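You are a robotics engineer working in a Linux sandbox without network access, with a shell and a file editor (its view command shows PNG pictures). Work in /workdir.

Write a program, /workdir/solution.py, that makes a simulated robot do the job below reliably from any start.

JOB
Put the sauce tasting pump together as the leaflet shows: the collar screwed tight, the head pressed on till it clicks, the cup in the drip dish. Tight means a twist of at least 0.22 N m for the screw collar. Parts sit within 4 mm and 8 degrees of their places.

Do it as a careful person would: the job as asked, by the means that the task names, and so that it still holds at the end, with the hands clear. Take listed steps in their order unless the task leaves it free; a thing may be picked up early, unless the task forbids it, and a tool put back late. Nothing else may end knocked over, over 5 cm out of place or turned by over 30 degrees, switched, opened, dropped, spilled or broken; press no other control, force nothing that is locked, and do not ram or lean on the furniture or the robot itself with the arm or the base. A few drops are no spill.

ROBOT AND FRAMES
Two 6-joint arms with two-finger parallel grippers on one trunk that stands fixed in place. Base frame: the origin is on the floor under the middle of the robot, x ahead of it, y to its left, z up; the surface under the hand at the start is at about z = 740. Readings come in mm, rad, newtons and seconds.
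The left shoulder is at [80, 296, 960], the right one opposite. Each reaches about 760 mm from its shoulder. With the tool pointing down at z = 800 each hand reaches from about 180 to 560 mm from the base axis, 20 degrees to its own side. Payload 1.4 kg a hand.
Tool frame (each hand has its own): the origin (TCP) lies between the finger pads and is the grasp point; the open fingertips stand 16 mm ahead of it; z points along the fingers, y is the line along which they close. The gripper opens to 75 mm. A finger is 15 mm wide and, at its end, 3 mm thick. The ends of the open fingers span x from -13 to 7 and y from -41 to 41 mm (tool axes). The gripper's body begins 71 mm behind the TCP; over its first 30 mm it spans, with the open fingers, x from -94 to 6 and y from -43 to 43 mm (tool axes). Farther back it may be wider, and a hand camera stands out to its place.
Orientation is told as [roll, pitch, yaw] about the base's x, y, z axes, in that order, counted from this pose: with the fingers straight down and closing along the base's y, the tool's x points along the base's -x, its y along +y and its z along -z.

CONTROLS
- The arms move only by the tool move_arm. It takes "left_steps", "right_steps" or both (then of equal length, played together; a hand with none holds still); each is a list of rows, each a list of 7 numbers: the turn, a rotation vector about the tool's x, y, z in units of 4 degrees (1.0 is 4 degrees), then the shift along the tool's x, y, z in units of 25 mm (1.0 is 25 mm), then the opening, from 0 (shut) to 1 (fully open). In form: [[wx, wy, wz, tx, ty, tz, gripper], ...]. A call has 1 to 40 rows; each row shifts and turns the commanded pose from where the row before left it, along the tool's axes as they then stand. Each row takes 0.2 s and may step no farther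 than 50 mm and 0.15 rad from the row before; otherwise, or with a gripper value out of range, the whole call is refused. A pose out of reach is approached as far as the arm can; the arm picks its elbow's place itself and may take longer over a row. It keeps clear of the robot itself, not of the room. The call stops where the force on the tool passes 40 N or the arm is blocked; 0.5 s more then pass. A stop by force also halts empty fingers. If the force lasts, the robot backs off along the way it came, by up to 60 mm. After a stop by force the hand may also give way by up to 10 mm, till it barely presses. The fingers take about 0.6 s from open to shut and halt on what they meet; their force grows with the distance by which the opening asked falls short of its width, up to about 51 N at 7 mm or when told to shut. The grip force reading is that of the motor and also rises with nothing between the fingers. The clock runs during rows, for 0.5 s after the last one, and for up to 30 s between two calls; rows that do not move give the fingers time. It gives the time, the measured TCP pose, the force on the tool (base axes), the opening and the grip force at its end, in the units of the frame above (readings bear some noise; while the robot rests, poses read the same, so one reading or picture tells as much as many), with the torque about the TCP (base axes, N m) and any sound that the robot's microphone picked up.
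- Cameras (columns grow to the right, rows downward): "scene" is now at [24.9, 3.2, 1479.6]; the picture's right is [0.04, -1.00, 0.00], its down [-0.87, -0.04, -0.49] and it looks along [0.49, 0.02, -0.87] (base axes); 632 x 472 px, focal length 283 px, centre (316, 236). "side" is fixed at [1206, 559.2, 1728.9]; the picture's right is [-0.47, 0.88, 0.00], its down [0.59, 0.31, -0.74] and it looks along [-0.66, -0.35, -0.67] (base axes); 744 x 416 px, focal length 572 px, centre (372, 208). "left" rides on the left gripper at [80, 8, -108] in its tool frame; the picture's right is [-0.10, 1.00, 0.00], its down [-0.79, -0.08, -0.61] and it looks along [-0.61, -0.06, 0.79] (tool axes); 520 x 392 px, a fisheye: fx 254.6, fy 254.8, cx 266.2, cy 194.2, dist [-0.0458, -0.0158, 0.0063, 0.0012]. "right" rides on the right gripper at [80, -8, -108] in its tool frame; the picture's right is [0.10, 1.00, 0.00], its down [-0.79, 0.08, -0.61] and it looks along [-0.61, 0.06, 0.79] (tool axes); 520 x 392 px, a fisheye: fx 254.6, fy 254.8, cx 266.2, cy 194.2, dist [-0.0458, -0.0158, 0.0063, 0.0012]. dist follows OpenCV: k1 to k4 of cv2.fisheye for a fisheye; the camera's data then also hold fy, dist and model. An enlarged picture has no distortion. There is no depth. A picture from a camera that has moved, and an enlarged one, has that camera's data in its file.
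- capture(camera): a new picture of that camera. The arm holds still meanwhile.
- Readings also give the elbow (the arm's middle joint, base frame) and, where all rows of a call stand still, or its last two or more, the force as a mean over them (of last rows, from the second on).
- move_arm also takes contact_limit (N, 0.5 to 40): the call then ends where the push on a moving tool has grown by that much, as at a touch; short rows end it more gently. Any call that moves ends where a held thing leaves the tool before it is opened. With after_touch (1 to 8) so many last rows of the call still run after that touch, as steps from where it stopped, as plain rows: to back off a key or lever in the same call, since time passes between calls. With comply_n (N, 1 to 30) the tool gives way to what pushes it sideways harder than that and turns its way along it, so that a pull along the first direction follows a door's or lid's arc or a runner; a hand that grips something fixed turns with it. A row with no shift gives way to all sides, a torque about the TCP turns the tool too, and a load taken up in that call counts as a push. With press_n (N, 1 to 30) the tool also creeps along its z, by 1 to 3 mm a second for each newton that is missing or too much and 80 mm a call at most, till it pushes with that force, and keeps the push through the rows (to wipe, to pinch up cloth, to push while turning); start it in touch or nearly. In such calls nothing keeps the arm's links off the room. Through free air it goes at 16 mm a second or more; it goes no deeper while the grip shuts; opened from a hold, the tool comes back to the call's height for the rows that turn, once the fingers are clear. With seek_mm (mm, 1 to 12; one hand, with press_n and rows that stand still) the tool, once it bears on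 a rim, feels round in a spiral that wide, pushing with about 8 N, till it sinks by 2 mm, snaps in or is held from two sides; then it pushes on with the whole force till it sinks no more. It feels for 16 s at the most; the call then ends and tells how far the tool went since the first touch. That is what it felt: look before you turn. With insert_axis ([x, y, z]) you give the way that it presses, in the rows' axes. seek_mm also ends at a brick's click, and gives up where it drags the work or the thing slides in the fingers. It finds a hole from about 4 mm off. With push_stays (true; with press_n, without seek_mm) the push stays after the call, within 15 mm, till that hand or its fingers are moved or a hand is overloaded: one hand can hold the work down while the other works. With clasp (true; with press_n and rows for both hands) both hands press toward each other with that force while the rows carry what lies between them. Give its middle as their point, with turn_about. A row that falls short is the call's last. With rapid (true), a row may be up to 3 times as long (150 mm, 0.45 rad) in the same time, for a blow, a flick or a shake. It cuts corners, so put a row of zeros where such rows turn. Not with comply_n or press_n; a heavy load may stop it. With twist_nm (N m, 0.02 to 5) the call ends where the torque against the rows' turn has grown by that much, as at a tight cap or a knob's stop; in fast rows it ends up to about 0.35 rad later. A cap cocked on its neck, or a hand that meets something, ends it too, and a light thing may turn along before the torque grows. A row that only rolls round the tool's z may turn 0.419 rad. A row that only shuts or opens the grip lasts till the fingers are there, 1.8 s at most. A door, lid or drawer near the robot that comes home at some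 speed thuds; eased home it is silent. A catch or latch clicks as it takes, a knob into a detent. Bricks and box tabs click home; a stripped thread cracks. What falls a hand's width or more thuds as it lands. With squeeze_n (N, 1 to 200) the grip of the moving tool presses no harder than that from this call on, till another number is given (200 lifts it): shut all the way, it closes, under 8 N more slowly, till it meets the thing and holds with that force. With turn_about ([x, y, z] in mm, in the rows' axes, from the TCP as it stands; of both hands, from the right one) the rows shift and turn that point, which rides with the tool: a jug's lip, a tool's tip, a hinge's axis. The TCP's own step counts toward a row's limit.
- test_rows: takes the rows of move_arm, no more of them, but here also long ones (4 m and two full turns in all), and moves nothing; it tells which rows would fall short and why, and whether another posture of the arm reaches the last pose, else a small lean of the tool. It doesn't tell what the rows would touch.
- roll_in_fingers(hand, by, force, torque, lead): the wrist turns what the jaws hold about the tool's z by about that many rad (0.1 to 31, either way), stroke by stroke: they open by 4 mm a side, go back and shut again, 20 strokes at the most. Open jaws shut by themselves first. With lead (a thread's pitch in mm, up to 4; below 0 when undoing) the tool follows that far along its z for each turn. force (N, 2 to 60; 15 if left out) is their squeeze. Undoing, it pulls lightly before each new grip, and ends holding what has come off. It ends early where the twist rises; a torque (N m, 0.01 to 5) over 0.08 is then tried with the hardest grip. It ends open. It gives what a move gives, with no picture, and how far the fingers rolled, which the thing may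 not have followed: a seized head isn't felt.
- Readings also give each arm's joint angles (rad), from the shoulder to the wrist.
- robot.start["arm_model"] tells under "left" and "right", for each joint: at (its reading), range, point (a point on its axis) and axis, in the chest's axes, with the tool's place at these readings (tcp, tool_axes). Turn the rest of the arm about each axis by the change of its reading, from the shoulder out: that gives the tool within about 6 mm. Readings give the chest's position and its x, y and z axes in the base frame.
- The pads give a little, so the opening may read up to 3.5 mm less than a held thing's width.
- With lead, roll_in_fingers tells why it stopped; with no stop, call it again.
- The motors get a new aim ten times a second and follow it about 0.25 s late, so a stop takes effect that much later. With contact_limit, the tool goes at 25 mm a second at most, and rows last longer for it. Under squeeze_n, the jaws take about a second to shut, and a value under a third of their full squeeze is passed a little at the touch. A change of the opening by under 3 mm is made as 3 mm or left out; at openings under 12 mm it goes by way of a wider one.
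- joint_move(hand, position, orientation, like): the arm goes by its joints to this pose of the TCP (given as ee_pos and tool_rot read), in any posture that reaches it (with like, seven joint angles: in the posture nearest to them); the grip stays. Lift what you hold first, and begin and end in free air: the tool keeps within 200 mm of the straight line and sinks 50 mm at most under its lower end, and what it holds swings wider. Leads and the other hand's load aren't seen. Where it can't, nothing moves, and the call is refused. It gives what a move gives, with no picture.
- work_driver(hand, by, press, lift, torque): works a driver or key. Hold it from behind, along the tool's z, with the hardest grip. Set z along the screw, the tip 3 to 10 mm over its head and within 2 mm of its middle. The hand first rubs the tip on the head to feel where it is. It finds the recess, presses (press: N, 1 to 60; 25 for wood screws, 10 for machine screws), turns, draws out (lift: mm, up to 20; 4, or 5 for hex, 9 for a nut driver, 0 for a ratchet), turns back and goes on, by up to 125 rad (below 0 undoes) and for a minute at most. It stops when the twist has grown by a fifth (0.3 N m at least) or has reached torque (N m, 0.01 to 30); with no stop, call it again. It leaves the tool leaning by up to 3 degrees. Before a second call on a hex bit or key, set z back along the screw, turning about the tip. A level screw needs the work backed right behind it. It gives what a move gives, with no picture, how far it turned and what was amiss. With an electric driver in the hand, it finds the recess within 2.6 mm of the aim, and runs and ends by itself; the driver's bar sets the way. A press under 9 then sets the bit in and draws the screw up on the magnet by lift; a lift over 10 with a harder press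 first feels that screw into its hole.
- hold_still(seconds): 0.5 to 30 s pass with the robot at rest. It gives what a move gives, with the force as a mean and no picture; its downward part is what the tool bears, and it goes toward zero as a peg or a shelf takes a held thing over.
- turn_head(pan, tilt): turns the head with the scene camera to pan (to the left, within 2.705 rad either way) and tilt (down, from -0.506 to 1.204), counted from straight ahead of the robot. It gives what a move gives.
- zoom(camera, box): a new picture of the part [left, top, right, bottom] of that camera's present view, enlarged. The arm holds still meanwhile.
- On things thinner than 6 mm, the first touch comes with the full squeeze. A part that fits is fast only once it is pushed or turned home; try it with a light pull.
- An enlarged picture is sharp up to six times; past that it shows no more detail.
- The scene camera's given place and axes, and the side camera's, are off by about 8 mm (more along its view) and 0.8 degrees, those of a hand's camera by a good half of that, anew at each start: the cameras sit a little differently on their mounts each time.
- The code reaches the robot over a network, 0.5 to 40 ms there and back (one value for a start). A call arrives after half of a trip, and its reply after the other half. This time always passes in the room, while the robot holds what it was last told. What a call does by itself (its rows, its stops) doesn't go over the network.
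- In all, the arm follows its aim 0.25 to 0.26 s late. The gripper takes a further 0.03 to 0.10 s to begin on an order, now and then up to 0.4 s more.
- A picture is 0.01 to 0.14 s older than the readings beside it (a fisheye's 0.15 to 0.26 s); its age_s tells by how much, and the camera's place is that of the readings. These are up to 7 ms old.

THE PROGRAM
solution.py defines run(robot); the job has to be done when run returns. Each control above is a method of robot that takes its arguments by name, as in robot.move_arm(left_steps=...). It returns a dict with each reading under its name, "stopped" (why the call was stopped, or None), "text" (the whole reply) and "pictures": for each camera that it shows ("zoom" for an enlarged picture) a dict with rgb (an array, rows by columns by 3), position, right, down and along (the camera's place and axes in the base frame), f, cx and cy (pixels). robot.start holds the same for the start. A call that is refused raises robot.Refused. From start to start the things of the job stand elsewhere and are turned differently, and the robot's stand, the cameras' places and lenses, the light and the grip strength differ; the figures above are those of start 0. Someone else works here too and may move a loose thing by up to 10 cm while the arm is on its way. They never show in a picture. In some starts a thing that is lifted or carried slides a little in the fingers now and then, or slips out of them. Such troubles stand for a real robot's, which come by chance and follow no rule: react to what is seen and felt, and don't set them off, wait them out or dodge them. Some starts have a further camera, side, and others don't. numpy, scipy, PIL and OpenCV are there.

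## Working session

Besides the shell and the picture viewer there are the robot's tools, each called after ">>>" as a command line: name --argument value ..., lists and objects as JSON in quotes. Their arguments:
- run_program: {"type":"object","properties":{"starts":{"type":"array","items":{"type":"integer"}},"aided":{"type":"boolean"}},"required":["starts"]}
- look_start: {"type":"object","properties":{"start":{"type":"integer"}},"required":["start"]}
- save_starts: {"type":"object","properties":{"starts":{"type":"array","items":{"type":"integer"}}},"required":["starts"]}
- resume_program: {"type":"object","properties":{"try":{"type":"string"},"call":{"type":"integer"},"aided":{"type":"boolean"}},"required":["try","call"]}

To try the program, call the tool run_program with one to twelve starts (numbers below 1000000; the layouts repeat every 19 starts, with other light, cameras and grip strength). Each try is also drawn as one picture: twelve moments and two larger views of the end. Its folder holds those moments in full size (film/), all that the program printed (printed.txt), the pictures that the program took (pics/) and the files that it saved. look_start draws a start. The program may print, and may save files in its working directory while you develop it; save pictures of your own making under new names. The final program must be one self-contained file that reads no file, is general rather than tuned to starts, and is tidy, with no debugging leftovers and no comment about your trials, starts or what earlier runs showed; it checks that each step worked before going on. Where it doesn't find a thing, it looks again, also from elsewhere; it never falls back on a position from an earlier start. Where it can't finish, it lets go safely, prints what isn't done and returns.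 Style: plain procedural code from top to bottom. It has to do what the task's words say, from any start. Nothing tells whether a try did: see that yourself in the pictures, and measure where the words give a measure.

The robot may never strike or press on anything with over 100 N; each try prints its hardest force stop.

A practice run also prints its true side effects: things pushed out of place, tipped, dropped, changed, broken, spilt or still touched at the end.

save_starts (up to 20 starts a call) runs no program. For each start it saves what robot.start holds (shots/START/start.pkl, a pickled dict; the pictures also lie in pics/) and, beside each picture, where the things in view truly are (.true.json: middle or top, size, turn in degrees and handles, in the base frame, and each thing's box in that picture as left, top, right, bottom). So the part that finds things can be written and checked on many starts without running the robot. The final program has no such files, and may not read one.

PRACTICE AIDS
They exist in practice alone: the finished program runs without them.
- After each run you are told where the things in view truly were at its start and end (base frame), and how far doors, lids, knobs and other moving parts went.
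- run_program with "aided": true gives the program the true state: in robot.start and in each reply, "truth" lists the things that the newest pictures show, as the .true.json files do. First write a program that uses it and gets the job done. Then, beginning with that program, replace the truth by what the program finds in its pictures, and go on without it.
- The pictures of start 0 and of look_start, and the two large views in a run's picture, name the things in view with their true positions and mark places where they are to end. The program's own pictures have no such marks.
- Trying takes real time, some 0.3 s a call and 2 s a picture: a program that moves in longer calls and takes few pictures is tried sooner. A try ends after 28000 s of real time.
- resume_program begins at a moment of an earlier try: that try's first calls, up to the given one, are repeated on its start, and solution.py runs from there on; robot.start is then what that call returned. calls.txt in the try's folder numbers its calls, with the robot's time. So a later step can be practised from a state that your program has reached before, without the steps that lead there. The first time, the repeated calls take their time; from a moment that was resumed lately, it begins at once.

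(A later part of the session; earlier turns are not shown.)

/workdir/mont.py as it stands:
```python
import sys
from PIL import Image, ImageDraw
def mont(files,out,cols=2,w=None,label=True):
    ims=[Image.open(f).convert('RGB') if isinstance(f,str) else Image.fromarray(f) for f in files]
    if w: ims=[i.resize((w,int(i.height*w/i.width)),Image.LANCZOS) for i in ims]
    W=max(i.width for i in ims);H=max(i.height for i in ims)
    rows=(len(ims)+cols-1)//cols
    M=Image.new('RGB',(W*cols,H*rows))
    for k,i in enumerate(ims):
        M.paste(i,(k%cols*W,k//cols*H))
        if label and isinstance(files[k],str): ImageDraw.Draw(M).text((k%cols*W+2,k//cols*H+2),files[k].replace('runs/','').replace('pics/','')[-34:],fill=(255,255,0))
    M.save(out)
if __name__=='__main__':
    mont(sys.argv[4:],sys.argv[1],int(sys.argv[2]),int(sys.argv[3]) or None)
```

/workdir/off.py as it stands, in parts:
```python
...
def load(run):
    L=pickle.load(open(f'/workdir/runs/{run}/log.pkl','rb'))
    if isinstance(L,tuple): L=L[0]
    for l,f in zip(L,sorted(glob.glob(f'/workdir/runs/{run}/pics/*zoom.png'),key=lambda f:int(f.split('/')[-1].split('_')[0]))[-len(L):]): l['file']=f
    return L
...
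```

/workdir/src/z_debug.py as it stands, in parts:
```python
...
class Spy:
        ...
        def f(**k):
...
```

```bash
cd /workdir; cat src/h_plan.py; cat /tmp/sh.py; cat off.py
```

```text
# ---------------------------------------------------------------- choosing how to hold a part

def seat(on, at, entry, turn=15, fall=0.0, sink=5.0, slack=3.5, lean=4.0):
    """Where a part belongs on another.

    The part first meets anything entry mm over the place where it is let go, and drops by fall from there. It is
    lowered till it bears, by up to sink mm too far. It fits again after a turn by so many degrees, and counts as
    seated within slack mm of its height and lean degrees.
    """
    return Record(on=on, at=at, entry=entry, turn=turn, fall=fall, sink=sink, slack=slack, lean=lean * DEG)


SEATS = {
    "jar": seat("stand", shift(z=12), 28, turn=90, slack=4),
    "barrel": seat("jar", shift(z=7.1), 98),
    "ball": seat("barrel", shift(z=58.4), 0, fall=62.6, sink=0, slack=15, lean=90),
    "spring": seat("barrel", shift(z=57.4), 17, fall=37.6, sink=0, slack=12, lean=20),
    "piston": seat("barrel", shift(z=93), 19, slack=5, lean=9),
    "collar": seat("jar", shift(z=102.7), 65),
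    "head": seat("piston", shift(z=53.5), 14, turn=360, lean=6),
    "dish": seat("stand", shift(-73.4, 0, 9.5) @ spin("z", 90 * DEG), 5, turn=180, sink=2, slack=2.2, lean=3),
    "cup": seat("dish", shift(z=3.2), 13, sink=1),
}
# What the cameras go by while a part is set down, if not just by the thing that it goes onto; the plainest first.
LANDMARKS = {"barrel": ("stand", "jar"), "collar": ("piston", "barrel", "jar"), "head": ("collar", "piston"),
             "cup": ("stand", "dish")}
HOVER, LIFT, RELEASE, STROKE = 16.0, 70.0, 9.0, 25.0
HOPELESS = 2.5


def grip(width, heights, pad, squeeze, azimuths=range(360), slide=0.0, walls=(0,), give=5, tilt=180, room=20, cost=0.0):
    """A way to hold a part where it is this wide; it reads up to give mm less under the squeeze.

    The pads' point (x, z) goes to a height on its axis or on a wall so far off it, and may slide along flat sides.
    """
    return Record(width=width, heights=heights, pad=(pad[0], 0, pad[1]), squeeze=squeeze, azimuths=list(azimuths),
                  slide=slide, walls=walls, least=max(width - give, 0.6), tilt=tilt, opening=min(width + room, 75),
                  cost=cost, grasps=None)


ALONG_SPOUT = [*range(78, 102), *range(258, 282)]
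GRIPS = {
    "jar": [grip(56, (62, 74), (-3, 4), 30, range(0, 360, 90)), grip(42.5, (96, 99), (-2, 6), 30, room=24, cost=0.3)],
    "barrel": [grip(27, (109, 111.5), (-1, 10), 30, room=17), grip(26.2, (66, 80), (-1, 9), 30, room=17),
               grip(8, (30, 40), (0, 11.5), 30, cost=0.5)],
    "ball": [grip(12, (0, 0), (0, 11.5), 10, tilt=40, room=16),
             grip(12, (0, 0), (0.3, 12.5), 10, slide=3, tilt=50, room=10, cost=0.4)],
    "spring": [grip(18, (30, 32), (-2, 8), 10, room=18), grip(18, (27, 31), (0, 11), 10, room=18, cost=0.2)],
    "piston": [grip(11, (50, 58), (-2, 7), 25), grip(11, (32, 45), (0, 12), 25, cost=0.2)],
    "collar": [grip(51.4, (11, 13), (-3, 8), 30)],
    "head": [grip(38, (28, 28), (-2, 8), 40), grip(38, (29, 31), (0, 11.5), 40, ALONG_SPOUT, room=14, cost=0.5),
             grip(21, (2, 6), (0, 10.5), 30, ALONG_SPOUT, room=16, cost=0.8)],
    "dish": [grip(52, (13, 15), (-0.5, 11.5), 15, (0, 180), 17), grip(60, (13, 15), (-0.5, 11.5), 15, (90, 270), 14),
             grip(2, (12, 13), (-0.5, 11.5), 15, (0, 180), 12, (-24.7, 24.7), cost=0.15),
             grip(2, (12, 13), (-0.5, 11.5), 15, (90, 270), 9, (-28.7, 28.7), cost=0.15)],
    "cup": [grip(44, (32, 35), (-2, 7), 4, give=12)],
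}


def seat_of(name):
    """A part's pose when it is fitted; the head's spout points to the dish."""
    T = pose_of(SEATS[name].on) @ SEATS[name].at
    return axes(spot(T), -pose_of("stand")[:3, 0], UP) if name == "head" else T


def turned_copies(name, T):
    """The poses of a part that serve as well as T."""
    copies = T @ spin("z", np.arange(0, 360, SEATS[name].turn) * DEG)
    leans = (0, -0.4, 0.4) if name == "ball" else (0,)
    return np.vstack([copies @ spin("x", a) @ spin("y", b) for a in leans for b in leans])


def release_poses(name):
    return turned_copies(name, shift(z=SEATS[name].fall) @ seat_of(name))


def grasps_of(name, hold, count=8000):
    """Tool poses in a part's frame at which the fingers touch it with their pads only."""
    if hold.grasps is None:
        slides, tilts = rng.uniform(-1, 1, (2, count))
        grasps = (shift(z=rng.uniform(*hold.heights, count)) @ spin("z", rng.choice(hold.azimuths, count) * DEG)
                  @ shift(slides * hold.slide, rng.choice(hold.walls, count)) @ spin("y", tilts * hold.tilt * DEG)
                  @ DOWN @ inv(shift(*hold.pad)))
        balls = hand_balls(hold.width + 6)
        hold.grasps = grasps[distance_to(HULLS[name], carry(grasps, balls[:, :3]), balls[:, 3], 5.0) > 2.3]
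    return hold.grasps


def awkwardness(hand, tools, rises, opening, boxes):
    """How near the arm comes to its stops or to touching anything on a vertical line over each tool pose.

    Zero is ideal, 1 is barely clear, and from HOPELESS on it will not do.
    """
    q, balls = solve_joints(hand, shift(z=np.array(rises))[:, None] @ tools), hand_balls(opening)
    balls[:, 3] += np.clip(-balls[:, 2] / 15, 0, 6)
    cost = np.exp((0.045 - joint_slack(hand, q).min(0)) / 0.08) + (tools[:, 2, 1] / 0.25) ** 2
    good = np.flatnonzero(cost < 1.4)
    good = good[np.argsort(cost[good] > 1, kind="stable")[:600]]
    total = np.full(len(tools), np.inf)
    total[good] = cost[good] + np.exp((0.5 - clearance(hand, q[:, good], balls, boxes, PARKED).min(0)) / 3)
    return total


def drawbacks(name, hand, start, grasps):
    """Counts against grasps whose camera sees the part end on or behind another, and those like one that failed."""
    eyes = spot(grasps @ CAMERA[hand]) - MIDDLES[name]
    cost = 0.5 * np.exp((unit(eyes)[:, 2] - 1) / 0.06)
    lines = carry(start, MIDDLES[name] + eyes[:, None] * np.linspace(0.1, 0.7, 8)[:, None]) + np.outer(np.arange(8), 3 * UP)
    cost += 0.5 * (distance_to(obstacles([name, *state.fitted]), lines, np.zeros(8), 10.0) < 6)
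    for failed_name, failed_hand, failed in state.failed:
        if (failed_name, failed_hand) == (name, hand):
            cost += 0.7 * (((start @ grasps)[:, :3, :3] * failed[:3, :3]).sum((1, 2)) > 2.6)
    return cost


def pick_costs(name, hand, hold, tools, boxes):
    return awkwardness(hand, tools, (5 * (name == "ball"), 12, 30, LIFT), hold.opening, boxes)


def picks(name, start):
    """For each hand and way of holding, the grasps by which a part can be taken from this pose, the easiest first."""
    out, boxes = [], obstacles(moved={name: start})
    for hold in GRIPS[name]:
        for hand in SIDE:
            grasps = grasps_of(name, hold)
            grasps = grasps[np.abs((start @ grasps)[:, 2, 1]) < 0.25]
            costs = pick_costs(name, hand, hold, start @ grasps, boxes)
            grasps, costs = grasps[costs < HOPELESS], costs[costs < HOPELESS]
            costs += hold.cost + drawbacks(name, hand, start, grasps)
            out.append((hand, hold, grasps[np.argsort(costs)], np.sort(costs)))
    return out


def seating_costs(name, hand, hold, tools, entry, boxes):
    """The awkwardness of setting a part down; the head is pressed on, which takes a wrist that stands over it."""
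    pressed = name == "head" and tools[0, 2, 3] > TABLE + 100
    cost = awkwardness(hand, tools, (-STROKE * pressed, entry / 2, entry + HOVER), hold.width + RELEASE, boxes)
    return cost + pressed * (norm((spot(tools @ inv(FLANGE)) - spot(tools))[:, :2], axis=1) / 130) ** 2


def best_carry(name, choices, goals, entry):
    """The easiest of these picks by which a part gets to one of these goals: a hand, a grasp and the goal; or None.

    Of grasps that are much alike, or differ only by a turn about a round part, only the easiest is tried.
    """
    best, least, boxes = None, np.inf, obstacles([name])
    for hand, hold, grasps, costs in choices:
        untried = (joint_slack(hand, solve_joints(hand, goals[:, None] @ grasps)) > 0.045).any(0)
        traits = grasps[:, 2 * (len(goals) > 4):3] * [25, 25, 25, 0.6]
        for k in np.flatnonzero(untried):
            if untried[k] and costs[k] < least:
                untried &= norm(traits - traits[k], axis=(1, 2)) > 1
                placing = seating_costs(name, hand, hold, goals @ grasps[k], entry, boxes)
                if placing.min() < 1.5 and costs[k] + placing.min() < least:
                    least = costs[k] + placing.min()
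                    best = Record(hand=hand, hold=hold, grasp=grasps[k], goal=goals[placing.argmin()], cost=least)
    return best


def free_places(name, rests, count=3000):
    """Poses in which a part rests in these ways on a free stretch of the table, the upright and the roomy ones first."""
    x, y, _ = carry(pose_of("stand"), rng.uniform([-170, -400, 0], [60, 430, 0], (count, 3))).T
    rests = np.array([rest_poses(name, rest, 360)[0] for rest in rests if rest[2] != -1])
    places = shift(x, y) @ spin("z", rng.uniform(0, 2 * np.pi, count)) @ rng.choice(rests, count)
    balls = part_balls(name, EYE)
    room = distance_to(obstacles([name]), carry(places, balls[:, :3]), balls[:, 3], 45.0)
    order = np.argsort(np.abs(x - 370) / 10 + rng.normal(0, 8, count) - room - 10 * places[:, 2, 2])
    return places[order[room[order] > 12]]


def plan_carry(name):
    """A carry straight to the part's seat, or else to a place on the table from which there is an easier one."""
    choices, entry = picks(name, pose_of(name)), SEATS[name].entry
    direct, detours = best_carry(name, choices, release_poses(name), entry), []
    if direct and direct.cost < 1.4:
        return direct, True
    for place in free_places(name, RESTS[name])[:500]:
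        first = best_carry(name, choices, turned_copies(name, place), 15)
        if first:
            second = best_carry(name, picks(name, place), release_poses(name), entry)
            detours.append((first.cost + (second.cost if second else HOPELESS), first, bool(second)))
        if sum(leads_on for *_, leads_on in detours) > 3 or len(detours) > 40:
            break
    cost, first, _ = min(detours, key=lambda detour: detour[0], default=(np.inf, None, False))
    if direct and direct.cost < cost + 0.3:
        return direct, True
    if not first:
        state.mistaken.append((name, state.rest.get(name)))
        forget(name)
        raise Trouble(f"no hand can get at the {name}")
    return first, False


exec(open('/workdir/off.py').read())
VERBOSE=False
for run,k,n in (('038_start105',45,'jar'),('038_start105',46,'jar'),('031_start44',303,'head')):
    L=load(run); v=view_of(L[k]); h=state.held[n]; K=state.known[n].copy()
    base=slip_allowance(n); T,H=expectation(v,n); Hn=H[:,SLOTS[n]]
    tab=[]
    for d in (0,8,16,24):
        row=[]
        for a in (-12,0,12):
            K2=shift(z=d)@shift(z=8)@spin('y',a*DEG)@shift(z=-8)@K; state.known[n]=K2; place_blockers(v); T2=apparent(v,n)
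            f=sight(v,n,T2,Hn@(2*base)@Hn.T+spread(.3,.3,.3,.3)); m=motion_between(K,inv(v.T@inv(camera_mount(h)))@f.T); mid=spot(inv(v.T@inv(camera_mount(h)))@f.T,*MIDDLES[n])-spot(K,*MIDDLES[n])
            row.append(f"q{f.quality:.2f} {m[1]/DEG:.0f}° {np.round(mid)}")
        print(run,k,d,row)
    state.known[n]=K; place_blockers(v)
    for mult in (9,25,49):
        t0=time.time(); f=sight(v,n,T,Hn@(mult*base)@Hn.T+spread(.3,.3,.3,.3)); print('   mult',mult,round(f.quality,2),np.round(spot(inv(v.T@inv(camera_mount(h)))@f.T,*MIDDLES[n])-spot(K,*MIDDLES[n])),round(time.time()-t0,1))
import glob,sys,json
for f in sorted(glob.glob('/workdir/src/[a-x]_*.py'))+['/workdir/src/z_debug.py']: exec(compile(open(f).read(),f,'exec'))
sys.path.insert(0,'/workdir')
from mont import mont
def blank():
    state.known={h:ERROR_MEANS.copy() for h in SIDE}; state.held={}; state.doubt=np.zeros((148,148)); state.grip={h:1. for h in SIDE}; state.width={h:75. for h in SIDE}; state.joints={h:PARKED.copy() for h in SIDE}; state.aim={}; state.finder={}; state.fitted=[]; state.failed=[]; state.clicked=False; state.rest={}; state.mistaken=[]; state.tries=0; state.squeezing={h:False for h in SIDE}
def layout(k):
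    blank(); t=json.load(open('/workdir/truth19.json'))[str(k)]
    for n,x in t.items():
        if n in NAMES: state.known[NAMES[n]]=truth_pose(x)
    if 'stand' not in state.known: state.known['stand']=shift(*{1:(391,-50),16:(541,0)}[k],740)
    if 'leaflet' not in state.known: state.known['leaflet']=state.known['stand']@shift(75,230)
def load(run):
    L=pickle.load(open(f'/workdir/runs/{run}/log.pkl','rb'))
    if isinstance(L,tuple): L=L[0]
    for l,f in zip(L,sorted(glob.glob(f'/workdir/runs/{run}/pics/*zoom.png'),key=lambda f:int(f.split('/')[-1].split('_')[0]))[-len(L):]): l['file']=f
    return L
def view_of(l):
    if 'state' in l: restore(l['state'])
    else: state.reply=dict(l['reply'],stopped=None); take_reply(state.reply)
    v=make_view(dict(l['pic'],rgb=cv2.imread(l['file'])[...,::-1].copy()),camera_now(l['camera'])); v.camera=l['camera']; place_blockers(v)
    return v
def truths(L):
    return {NAMES[t['name']]:t for l in L for t in (l['truth'] or []) if t['name'] in NAMES}
def grid(ims,n,w=640,out='/workdir/m.png'):
    ims=[cv2.resize(i,(w,int(w*i.shape[0]/i.shape[1])),interpolation=cv2.INTER_AREA if w<i.shape[1] else cv2.INTER_CUBIC) for i in ims]; h=max(i.shape[0] for i in ims)
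    ims=[np.pad(i,((0,h-i.shape[0]),(0,0),(0,0))) for i in ims]
    while len(ims)%n: ims.append(0*ims[0])
    cv2.imwrite(out,np.vstack([np.hstack(ims[i:i+n]) for i in range(0,len(ims),n)])[...,::-1])
def crop(v,items,p,r,S=3):
    im=draw(v,items,S,0.7); u=project(v,p)*S; h=int(r*v.f/norm(p-spot(v.T))*S)
    im=np.pad(im,((h,h),(h,h),(0,0))); u=np.clip(u.astype(int)+h,h,np.array(im.shape[1::-1])-h)
    return im[u[1]-h:u[1]+h,u[0]-h:u[0]+h].copy()
def old_views(run):
    L=load(run); blank(); p=L[0]['pic']; assume('scene',axes(p['position'],p['right'],p['along']),spread(.6,.6,6,8))
    return L,[view_of(l) for l in L[:11]]
def topmap(c,r=170,S=1.5,extra=()):
    im=np.full((int(2*r*S),int(2*r*S),3),255,np.uint8)
    px=lambda p:np.stack([(c[1]+r-p[...,1])*S,(c[0]+r-p[...,0])*S],-1).astype(np.int32)
    for T,half,corner in obstacles():
        P=carry(T,np.vstack([ring(z,*half[:2],corner,0,0)[::4] for z in(-half[2],half[2])]))
        cv2.polylines(im,[cv2.convexHull(px(P))],True,(int(min(255,(P[:,2].max()-740)*3)),0,0),1)
    for b in extra: cv2.circle(im,tuple(px(b[:3]).tolist()),int(b[3]*S),(0,160,0),1)
    return im
```

```bash
cd /workdir; time python /tmp/sh.py; cat > /tmp/q.py <<'E'
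exec(open('/workdir/off.py').read())
import collections
Q=collections.defaultdict(list)
for run in sorted(glob.glob('/workdir/runs/03[4-8]_start*')):
    try: L=pickle.load(open(run+'/log.pkl','rb'))
    except Exception: continue
    for l in L:
        h=l['state']['held']; f=l.get('fits',[])
        if f and all(x[0]==f[0][0] for x in f) and h.get(f[0][0])==l['camera']: Q[f[0][0]].append(f[0][3])
for n,q in Q.items(): print(n,len(q),np.round(np.percentile(q,[0,5,10,25,50,90]),2))
E
python /tmp/q.py
```

```text
038_start105 45 0 ['q0.31 -5° [6. 1. 3.]', 'q0.33 2° [ 1. -0.  5.]', 'q0.31 14° [7. 1. 5.]']
038_start105 45 8 ['q0.38 -16° [ 3.  1. 14.]', 'q0.42 -2° [ 3.  1. 13.]', 'q0.40 1° [ 1. -1.  8.]']
038_start105 45 16 ['q0.74 -6° [ 4.  0. 21.]', 'q0.44 -3° [ 2. -0. 17.]', 'q0.37 13° [ 5.  0. 17.]']
038_start105 45 24 ['q0.75 -6° [ 3.  0. 21.]', 'q0.75 -6° [ 3.  0. 21.]', 'q0.38 6° [ 4. -0. 24.]']
   mult 9 0.43 [ 4.  1. 19.] 0.3
   mult 25 0.27 [ 2. -1. 16.] 0.4
   mult 49 0.41 [-0.  1. 26.] 0.4
038_start105 46 0 ['q0.32 -5° [6. 1. 2.]', 'q0.39 1° [ 2. -1.  6.]', 'q0.35 2° [ 1. -1.  5.]']
038_start105 46 8 ['q0.42 -14° [ 0. -0. 20.]', 'q0.43 -1° [ 1. -0. 14.]', 'q0.34 14° [ 8. -0. 13.]']
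038_start105 46 16 ['q0.44 -14° [ 0. -0. 20.]', 'q0.55 -7° [ 4. -0. 22.]', 'q0.39 1° [-1.  1. 19.]']
038_start105 46 24 ['q0.76 -6° [ 3.  0. 21.]', 'q0.76 -6° [ 3.  0. 21.]', 'q0.37 10° [ 6. -0. 23.]']
   mult 9 0.31 [ 3.  0. 18.] 0.3
   mult 25 0.32 [10.  2. 16.] 0.3
   mult 49 0.34 [ 2. -1. 14.] 0.4
031_start44 303 0 ['q0.48 -22° [-1. -0. 10.]', 'q0.31 -4° [1. 1. 3.]', 'q0.28 6° [-1.  2. -2.]']
031_start44 303 8 ['q0.44 -17° [-3. -0. 15.]', 'q0.31 -2° [ 0.  0. 10.]', 'q0.30 6° [-1.  1.  6.]']
031_start44 303 16 ['q0.40 -11° [-5. -0. 18.]', 'q0.30 -0° [-3.  0. 14.]', 'q0.27 5° [-3.  1. 13.]']
031_start44 303 24 ['q0.26 -5° [-7. -2. 22.]', 'q0.30 4° [-6.  0. 20.]', 'q0.24 14° [-5. -0. 17.]']
   mult 9 0.58 [-1. -1. 11.] 0.1
   mult 25 0.72 [-4. -1. 18.] 0.2
   mult 49 0.72 [-4. -1. 18.] 0.2
cup 221 [0.11 0.34 0.41 0.48 0.55 0.73]
jar 33 [0.27 0.34 0.5  0.57 0.62 0.67]
barrel 58 [0.49 0.56 0.58 0.61 0.65 0.75]
ball 26 [0.6  0.61 0.64 0.72 0.73 0.86]
spring 26 [0.35 0.4  0.43 0.46 0.5  0.56]
piston 26 [0.63 0.63 0.65 0.71 0.73 0.82]
collar 28 [0.52 0.53 0.54 0.61 0.62 0.67]
head 32 [0.54 0.63 0.63 0.7  0.75 0.78]
dish 28 [0.52 0.54 0.55 0.58 0.62 0.69]
real	0m9.588s
user	0m9.496s
sys	0m0.157s
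```

```bash
cd /workdir; grep -h '!!' runs/03*/out.txt | sed -e 's/^ *!! [0-9]* //' | cut -c1-110 | sed -e 's/[0-9.]\+/N/g' | sort | uniq -c | sort -rn | head -20; cat sum.sh cmp.sh; grep -n "TROUBLE" runs/038_start108/out.txt runs/038_start97/out.txt
```

```text
     20 move_arm stopped in row N (right hand): the held thing left the tool; the commanded pose is now the measured o
     17 move_arm None ['heard: snap']
      8 move_arm stopped in row N (left hand): the held thing left the tool; the commanded pose is now the measured on
      4 move_arm stopped in row N (right hand): the held thing left the tool; the commanded pose is now the measured 
      3 move_arm None ["left hand out of reach, approached as far as the arm can: row N (row N: the arm would meet the
      2 move_arm stopped in row N (left hand): the held thing left the tool; the commanded pose is now the measured o
      2 move_arm None ['heard: crack']
      2 move_arm None ["right hand out of reach, approached as far as the arm can: row N (row N: the arm would meet th
      1 move_arm None ['right hand out of reach, approached as far as the arm can: row N (row N: the arm would meet th
      1 move_arm None ['right hand out of reach, approached as far as the arm can: row N (row N: joint N at its end (N
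      1 move_arm None ['heard: thud, thud']
      1 move_arm None ['heard: thud']
      1 move_arm None ['heard: pop']
for d in "$@"; do echo "### $d"; grep -vE "^      #|^    off |located .* scene|  File|\^\^|goal cost|width|grasp off|fit: lag" runs/$d/out.txt | sed 's/  */ /g; s/\[ /[/g; s/ at call / @/' | awk '/^==/{printf "\n"} {printf "%s |",substr($0,1,170)}'; echo; done
# compact view of a step: cmp.sh run step [lines]
awk -v s="^== $2 " '$0~s{f=1;print;next} /^==/{f=0} f' runs/$1/out.txt | grep -vE "^  File|\^\^|#[0-9]+ s " | sed 's/  */ /g; s/\[ /[/g' | cut -c1-150 | head -${3:-40}
runs/038_start108/out.txt:409:    TROUBLE the collar is stuck short of its seat
runs/038_start97/out.txt:347:    TROUBLE the collar is not where it was
runs/038_start97/out.txt:551:    TROUBLE the dish is stuck short of its seat
```

```bash
cd /workdir; grep -H "crack\|thud\|pop" runs/03*/out.txt | cut -c1-200; sed -n 375,440p runs/038_start108/out.txt | sed 's/  */ /g; s/\[ /[/g' | cut -c1-150; echo; sed -n 530,575p runs/038_start97/out.txt | sed 's/  */ /g; s/\[ /[/g' | cut -c1-150
```

```text
runs/031_start44/out.txt:   !! 1942 move_arm None ['heard: pop']
runs/033_start58/out.txt:   !! 224 move_arm None ['heard: thud']
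runs/033_start63/out.txt:   !! 2130 move_arm stopped in row 3 (left hand): the held thing left the tool; the commanded pose is now the measured one ['heard: crack']
runs/033_start64/out.txt:   !! 2194 move_arm stopped in row 3 (left hand): the held thing left the tool; the commanded pose is now the measured one ['heard: crack']
runs/034_start63/out.txt:   !! 378 move_arm stopped in row 23 (left hand): the held thing left the tool; the commanded pose is now the measured one ['heard: thud']
runs/034_start64/out.txt:   !! 270 move_arm stopped in row 14 (right hand): the held thing left the tool; the commanded pose is now the measured one ['heard: crack, thud']
runs/034_start66/out.txt:   !! 530 move_arm stopped in row 3 (right hand): the held thing left the tool; the commanded pose is now the measured one ['heard: crack']
runs/035_start63/out.txt:   !! 168 move_arm stopped in row 7 (left hand): the held thing left the tool; the commanded pose is now the measured one ['heard: thud']
runs/035_start66/out.txt:   !! 301 move_arm None ['heard: crack']
runs/036_start64/out.txt:   !! 256 move_arm stopped in row 3 (right hand): the held thing left the tool; the commanded pose is now the measured one ['heard: crack']
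runs/036_start65/out.txt:   !! 335 move_arm stopped in row 2 (right hand): the held thing left the tool; the commanded pose is now the measured one ['heard: crack']
runs/036_start66/out.txt:   !! 373 move_arm stopped in row 3 (right hand): the held thing left the tool; the commanded pose is now the measured one ['heard: crack']
runs/036_start67/out.txt:   !! 570 move_arm None ['heard: crack']
runs/038_start96/out.txt:   !! 210 move_arm None ['heard: thud, thud']
 #178 l piston q0.00 sh0.00 s0 d[0. 0. 0.][0. 0. 0.]
 #178 l barrel q0.68 sh0.19 s1 d[-0.1 0. -0. ][-0.8 0.3 -0.5]
 #178 l jar q0.36 sh0.64 s3 d[-0.2 0.5 0.1][-1.6 0.5 -0.3]
 #178 l collar q0.37 sh0.13 s5 d[-0.1 0.1 0.4][-1.2 0.8 -3.8]
 off [0.46 -0.11 -0.33 1.62 1.08 0.69]
 #179 r piston q0.70 sh0.33 s3 d[-0.2 0. -0. ][1.1 0.9 0.2]
 #179 r barrel q0.00 sh0.00 s0 d[0. 0. 0.][0. 0. 0.]
 #179 r jar q0.48 sh0.42 s2 d[0. 0.4 0.1][0.4 -0.9 -0.2]
 #179 r collar q0.65 sh0.93 s0 d[-0.1 -0. -0.8][-0. -0. -0.1]
 #180 l piston q0.00 sh0.00 s0 d[0. 0. 0.][0. 0. 0.]
 #180 l barrel q0.54 sh0.15 s1 d[-0.2 -0.1 -0. ][-0.2 0.6 -0.2]
 #180 l jar q0.33 sh0.61 s2 d[-0.1 -0.1 0. ][-1.5 0.3 -0.5]
 #180 l collar q0.54 sh0.13 s1 d[-0. 0. -0.][-0.5 0.5 -1.9]
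 off [0.14 -0.02 0.67 1.16 -0.56 2.22]
 #181 r piston q0.77 sh0.32 s1 d[-0. 0.1 -0.1][0.8 -0.6 -0.3]
 #181 r barrel q0.00 sh0.00 s0 d[0. 0. 0.][0. 0. 0.]
 #181 r jar q0.50 sh0.44 s2 d[-0.1 0.4 0.2][0.1 0.7 -0.1]
 #181 r collar q0.68 sh0.94 s0 d[0. 0.1 0.8][0.3 -0.1 1. ]
 #182 l piston q0.00 sh0.00 s0 d[0. 0. 0.][0. 0. 0.]
 #182 l barrel q0.53 sh0.17 s0 d[-0. -0. -0.][-0.2 0.1 -0. ]
 #182 l jar q0.37 sh0.63 s4 d[-0.3 -0.3 0.2][-1.6 0.7 -0.2]
 #182 l collar q0.42 sh0.12 s2 d[-0.1 0. 0.3][-0.9 0.5 -2.5]
 off [0.2 0.11 -0.44 0.87 0.44 0.81]
 fit: lag [-1.7 0.21 -9.84]
 #183 r piston q0.30 sh0.37 s0 d[0.1 -0. -0. ][0.6 0.2 0.3]
 #183 r piston q0.85 sh0.38 s2 d[0.1 0.1 -0. ][3. -0.8 -0.1]
 #183 r barrel q0.00 sh0.00 s0 d[0. 0. 0.][0. 0. 0.]
 #183 r jar q0.59 sh0.41 s1 d[-0. 0.2 0.2][-0.4 0.6 -0.2]
 #183 r collar q0.67 sh0.88 s0 d[0.1 0.1 0.1][0.5 -0.3 1.4]
 #184 l piston q0.00 sh0.00 s0 d[0. 0. 0.][0. 0. 0.]
 #184 l barrel q0.00 sh0.00 s0 d[0. 0. 0.][0. 0. 0.]
 #184 l jar q0.31 sh0.49 s1 d[-0.1 -0.2 0.2][-1. -0.3 -0.1]
 #184 l collar q0.68 sh0.08 s0 d[0. -0.1 -0.1][0.2 -0.2 0.7]
 fit: off [0.07 -0.3 -0.27 1.12 -0.62 4.6 ]
 TROUBLE the collar is stuck short of its seat
 #185 r collar q0.62 sh0.91 s0 d[0.3 0.2 -0.3][0.1 0.1 0.3]
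 goal cost 0.08
 #186 r collar q0.64 sh0.99 s0 d[0. 0.1 -0.1][-0. -0. 0.1]
 #187 r piston q0.00 sh0.00 s0 d[0. 0. 0.][0. 0. 0.]
 #187 r piston q0.00 sh0.00 s0 d[0. 0. 0.][0. 0. 0.]
 #187 r barrel q0.73 sh0.33 s1 d[0.1 0. -0.1][1.5 -0.6 0.3]
 #187 r jar q0.53 sh0.51 s2 d[-0.1 0.4 0.3][-1.4 -0.5 -0.8]
 #187 r collar q0.72 sh1.00 s0 d[-0. 0.2 -0.8][-0.1 -0. -0.2]
 #188 l piston q0.68 sh0.65 s0 d[0.7 0.4 -0. ][0.5 -0.5 -1.1]
 #188 l barrel q0.59 sh0.63 s0 d[-0. 0. -0.][-0.7 0. -0.2]
 #188 l jar q0.35 sh0.51 s10 d[-0.1 -0.3 -0. ][-2.2 0.5 -0.6]
 #188 l collar q0.48 sh0.38 s1 d[-0.2 0.2 -0.1][-0.5 0.4 -2.3]
 off [-0.03 -0.01 0.77 1.89 -1.37 1.95]
 #189 r piston q0.00 sh0.00 s0 d[0. 0. 0.][0. 0. 0.]
 #189 r piston q0.00 sh0.00 s0 d[0. 0. 0.][0. 0. 0.]
 #189 r barrel q0.81 sh0.23 s1 d[0. 0.1 -0.1][0.7 -0.7 -0.1]
 #189 r jar q0.50 sh0.44 s2 d[-0.1 -0.2 0.2][-1.4 -0.9 -0.6]
 #189 r collar q0.72 sh0.99 s0 d[0. 0.1 0.7][0.2 -0.1 0.9]
 #190 l piston q0.72 sh0.53 s0 d[-0.2 -0.1 0. ][-0. -0.6 0.1]
 #190 l barrel q0.57 sh0.61 s1 d[-0.1 -0.1 0. ][-0.9 0.1 -0.1]
 #190 l jar q0.35 sh0.50 s1 d[0. -0. 0.][-0.8 0. -0.4]
 #190 l collar q0.54 sh0.30 s1 d[-0.1 -0.1 0.1][-0.5 0. -1.1]
 off [-0.14 0.08 -0.51 0.59 -0.39 -0.33]
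 #191 r piston q0.00 sh0.00 s0 d[0. 0. 0.][0. 0. 0.]
 #191 r piston q0.00 sh0.00 s0 d[0. 0. 0.][0. 0. 0.]
 #191 r barrel q0.78 sh0.18 s0 d[-0. -0. 0.][-0.2 0.4 0. ]
 #191 r jar q0.49 sh0.47 s1 d[-0.1 -0.1 0.2][-1. 0.3 -0.4]
 #191 r collar q0.71 sh0.99 s0 d[-0. -0.1 0.3][0.3 -0.1 0.9]
 #192 l piston q0.70 sh0.54 s0 d[-0.1 -0.1 -0. ][0.3 -0.6 0. ]
 #192 l barrel q0.56 sh0.63 s0 d[-0. -0. -0.][-0.2 0.2 0.1]
 #192 l jar q0.36 sh0.51 s1 d[-0.1 -0.2 0.1][-0.3 0.4 -0.2]

 #222 r stand q0.77 sh0.46 s4 d[0.3 -0.1 0.3][1.2 2.9 0.8]
 #222 r dish q0.69 sh0.72 s0 d[0.3 -0.1 -0. ][0.1 0.3 -0.4]
 #223 s stand q0.41 sh0.48 s1 d[0.1 0.2 -0.2][0.4 0. -0.4]
 #223 s dish q0.62 sh0.44 s0 d[0. 0.3 0. ][-0.2 -0.1 -0.2]
 off [-0.23 -0.14 0.16 1.05 1.38 -0.52]
 #224 r stand q0.79 sh0.45 s2 d[0.2 -0. 0.2][0.7 2. 0.6]
 #224 r dish q0.71 sh0.72 s0 d[0.1 -0.3 -0.1][0.1 0.1 -0.3]
 #225 s stand q0.38 sh0.48 s1 d[0.1 0.1 -0.2][0.5 -0.3 -0.1]
 #225 s dish q0.59 sh0.44 s1 d[0. -0. -0.][-0.5 -0.3 -0.1]
 off [0.1 0.3 0.43 0.53 1.58 0.14]
 #226 r stand q0.79 sh0.45 s1 d[0. 0. 0.][1.2 0.1 -0.3]
 #226 r dish q0.71 sh0.72 s0 d[-0.2 -0.1 0. ][0. -0. -0.]
 #227 s stand q0.38 sh0.49 s1 d[0.1 0.1 -0.3][0.4 -0.1 -0.2]
 #227 s dish q0.67 sh0.45 s1 d[-0.3 0.4 0.1][-0.3 -0.7 -0.1]
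 off [0.41 -0.16 0.11 0.31 -0.2 -0.2 ]
 fit: lag [-2.45 -1.97 -8.75]
 #228 r stand q0.79 sh0.47 s3 d[0.3 -0.1 0. ][0.5 2.4 0.1]
 #228 r dish q0.71 sh0.72 s0 d[-0.2 -0.3 -0.1][0.2 0. -0. ]
 #229 s stand q0.34 sh0.48 s1 d[0.1 0.1 -0.2][0.5 -0. -0.1]
 #229 s dish q0.65 sh0.46 s6 d[-0.2 0. -0.2][-0.7 -2.1 0.9]
 fit: off [-0.53 -0.36 0.03 -0.2 -1.56 4.02]
 TROUBLE the dish is stuck short of its seat
 #230 r dish q0.63 sh0.72 s0 d[0. 0.2 0.2][0.1 0.7 -1.2]
 goal cost 1.35
 #231 r dish q0.65 sh0.72 s0 d[0. 0.1 0. ][0.1 0.2 -0.3]
 #232 r stand q0.79 sh0.43 s2 d[0.1 -0.2 -0.1][1.8 0.6 0.1]
 #232 r dish q0.66 sh0.72 s0 d[0. -0. -0.][-0. 0. -0.1]
 #233 l stand q0.50 sh0.52 s2 d[0.6 0.3 0. ][-0.8 1.2 -5. ]
 #233 l dish q0.47 sh0.52 s4 d[0.6 -0. -0.1][0.7 1.2 -2.8]
 off [-0.24 -0.11 0.29 0.99 -0.62 3.13]
 #234 r stand q0.77 sh0.44 s2 d[0.2 -0.1 -0.1][0.7 1.9 0.1]
 #234 r dish q0.69 sh0.72 s1 d[0.1 -0.4 -0. ][-0.1 -0.6 1.2]
 #235 l stand q0.51 sh0.47 s1 d[-0. -0. 0.1][1.1 -0.7 -0.4]
 #235 l dish q0.56 sh0.52 s2 d[0.5 -0.2 0. ][0.1 0.6 -1.5]
 off [-0.44 0.52 -0.05 0.48 1.26 1.33]
 #236 r stand q0.76 sh0.44 s2 d[0.1 0. -0. ][-0. 1.8 -0.1]
 #236 r dish q0.71 sh0.72 s1 d[-0.4 -0.1 -0. ][-0.1 -0.6 1.3]
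 #237 l stand q0.48 sh0.45 s2 d[-0.1 -0.1 0.3][0.7 -0.3 -0.7]
 #237 l dish q0.54 sh0.52 s1 d[0.6 0.1 0.1][-0.3 0.6 -1.3]
 off [0.44 0.08 -0.14 0.51 1.73 1.06]
 #238 r stand q0.78 sh0.44 s1 d[0. -0. -0.][0.6 -0.1 -0.5]
 #238 r dish q0.72 sh0.72 s0 d[-0.3 0. -0. ][-0.1 -0.4 0.8]
 #239 l stand q0.46 sh0.44 s1 d[-0.2 0.2 -0. ][0.2 0. 0.8]
 #239 l dish q0.55 sh0.52 s1 d[0.4 0.2 0.2][-0.2 0.4 -1. ]
 off [0.02 -0.12 0.09 0.7 -0.28 -0.88]
 #240 r stand q0.78 sh0.44 s1 d[0.1 -0.1 0.2][-0.3 1.5 -0.1]
```

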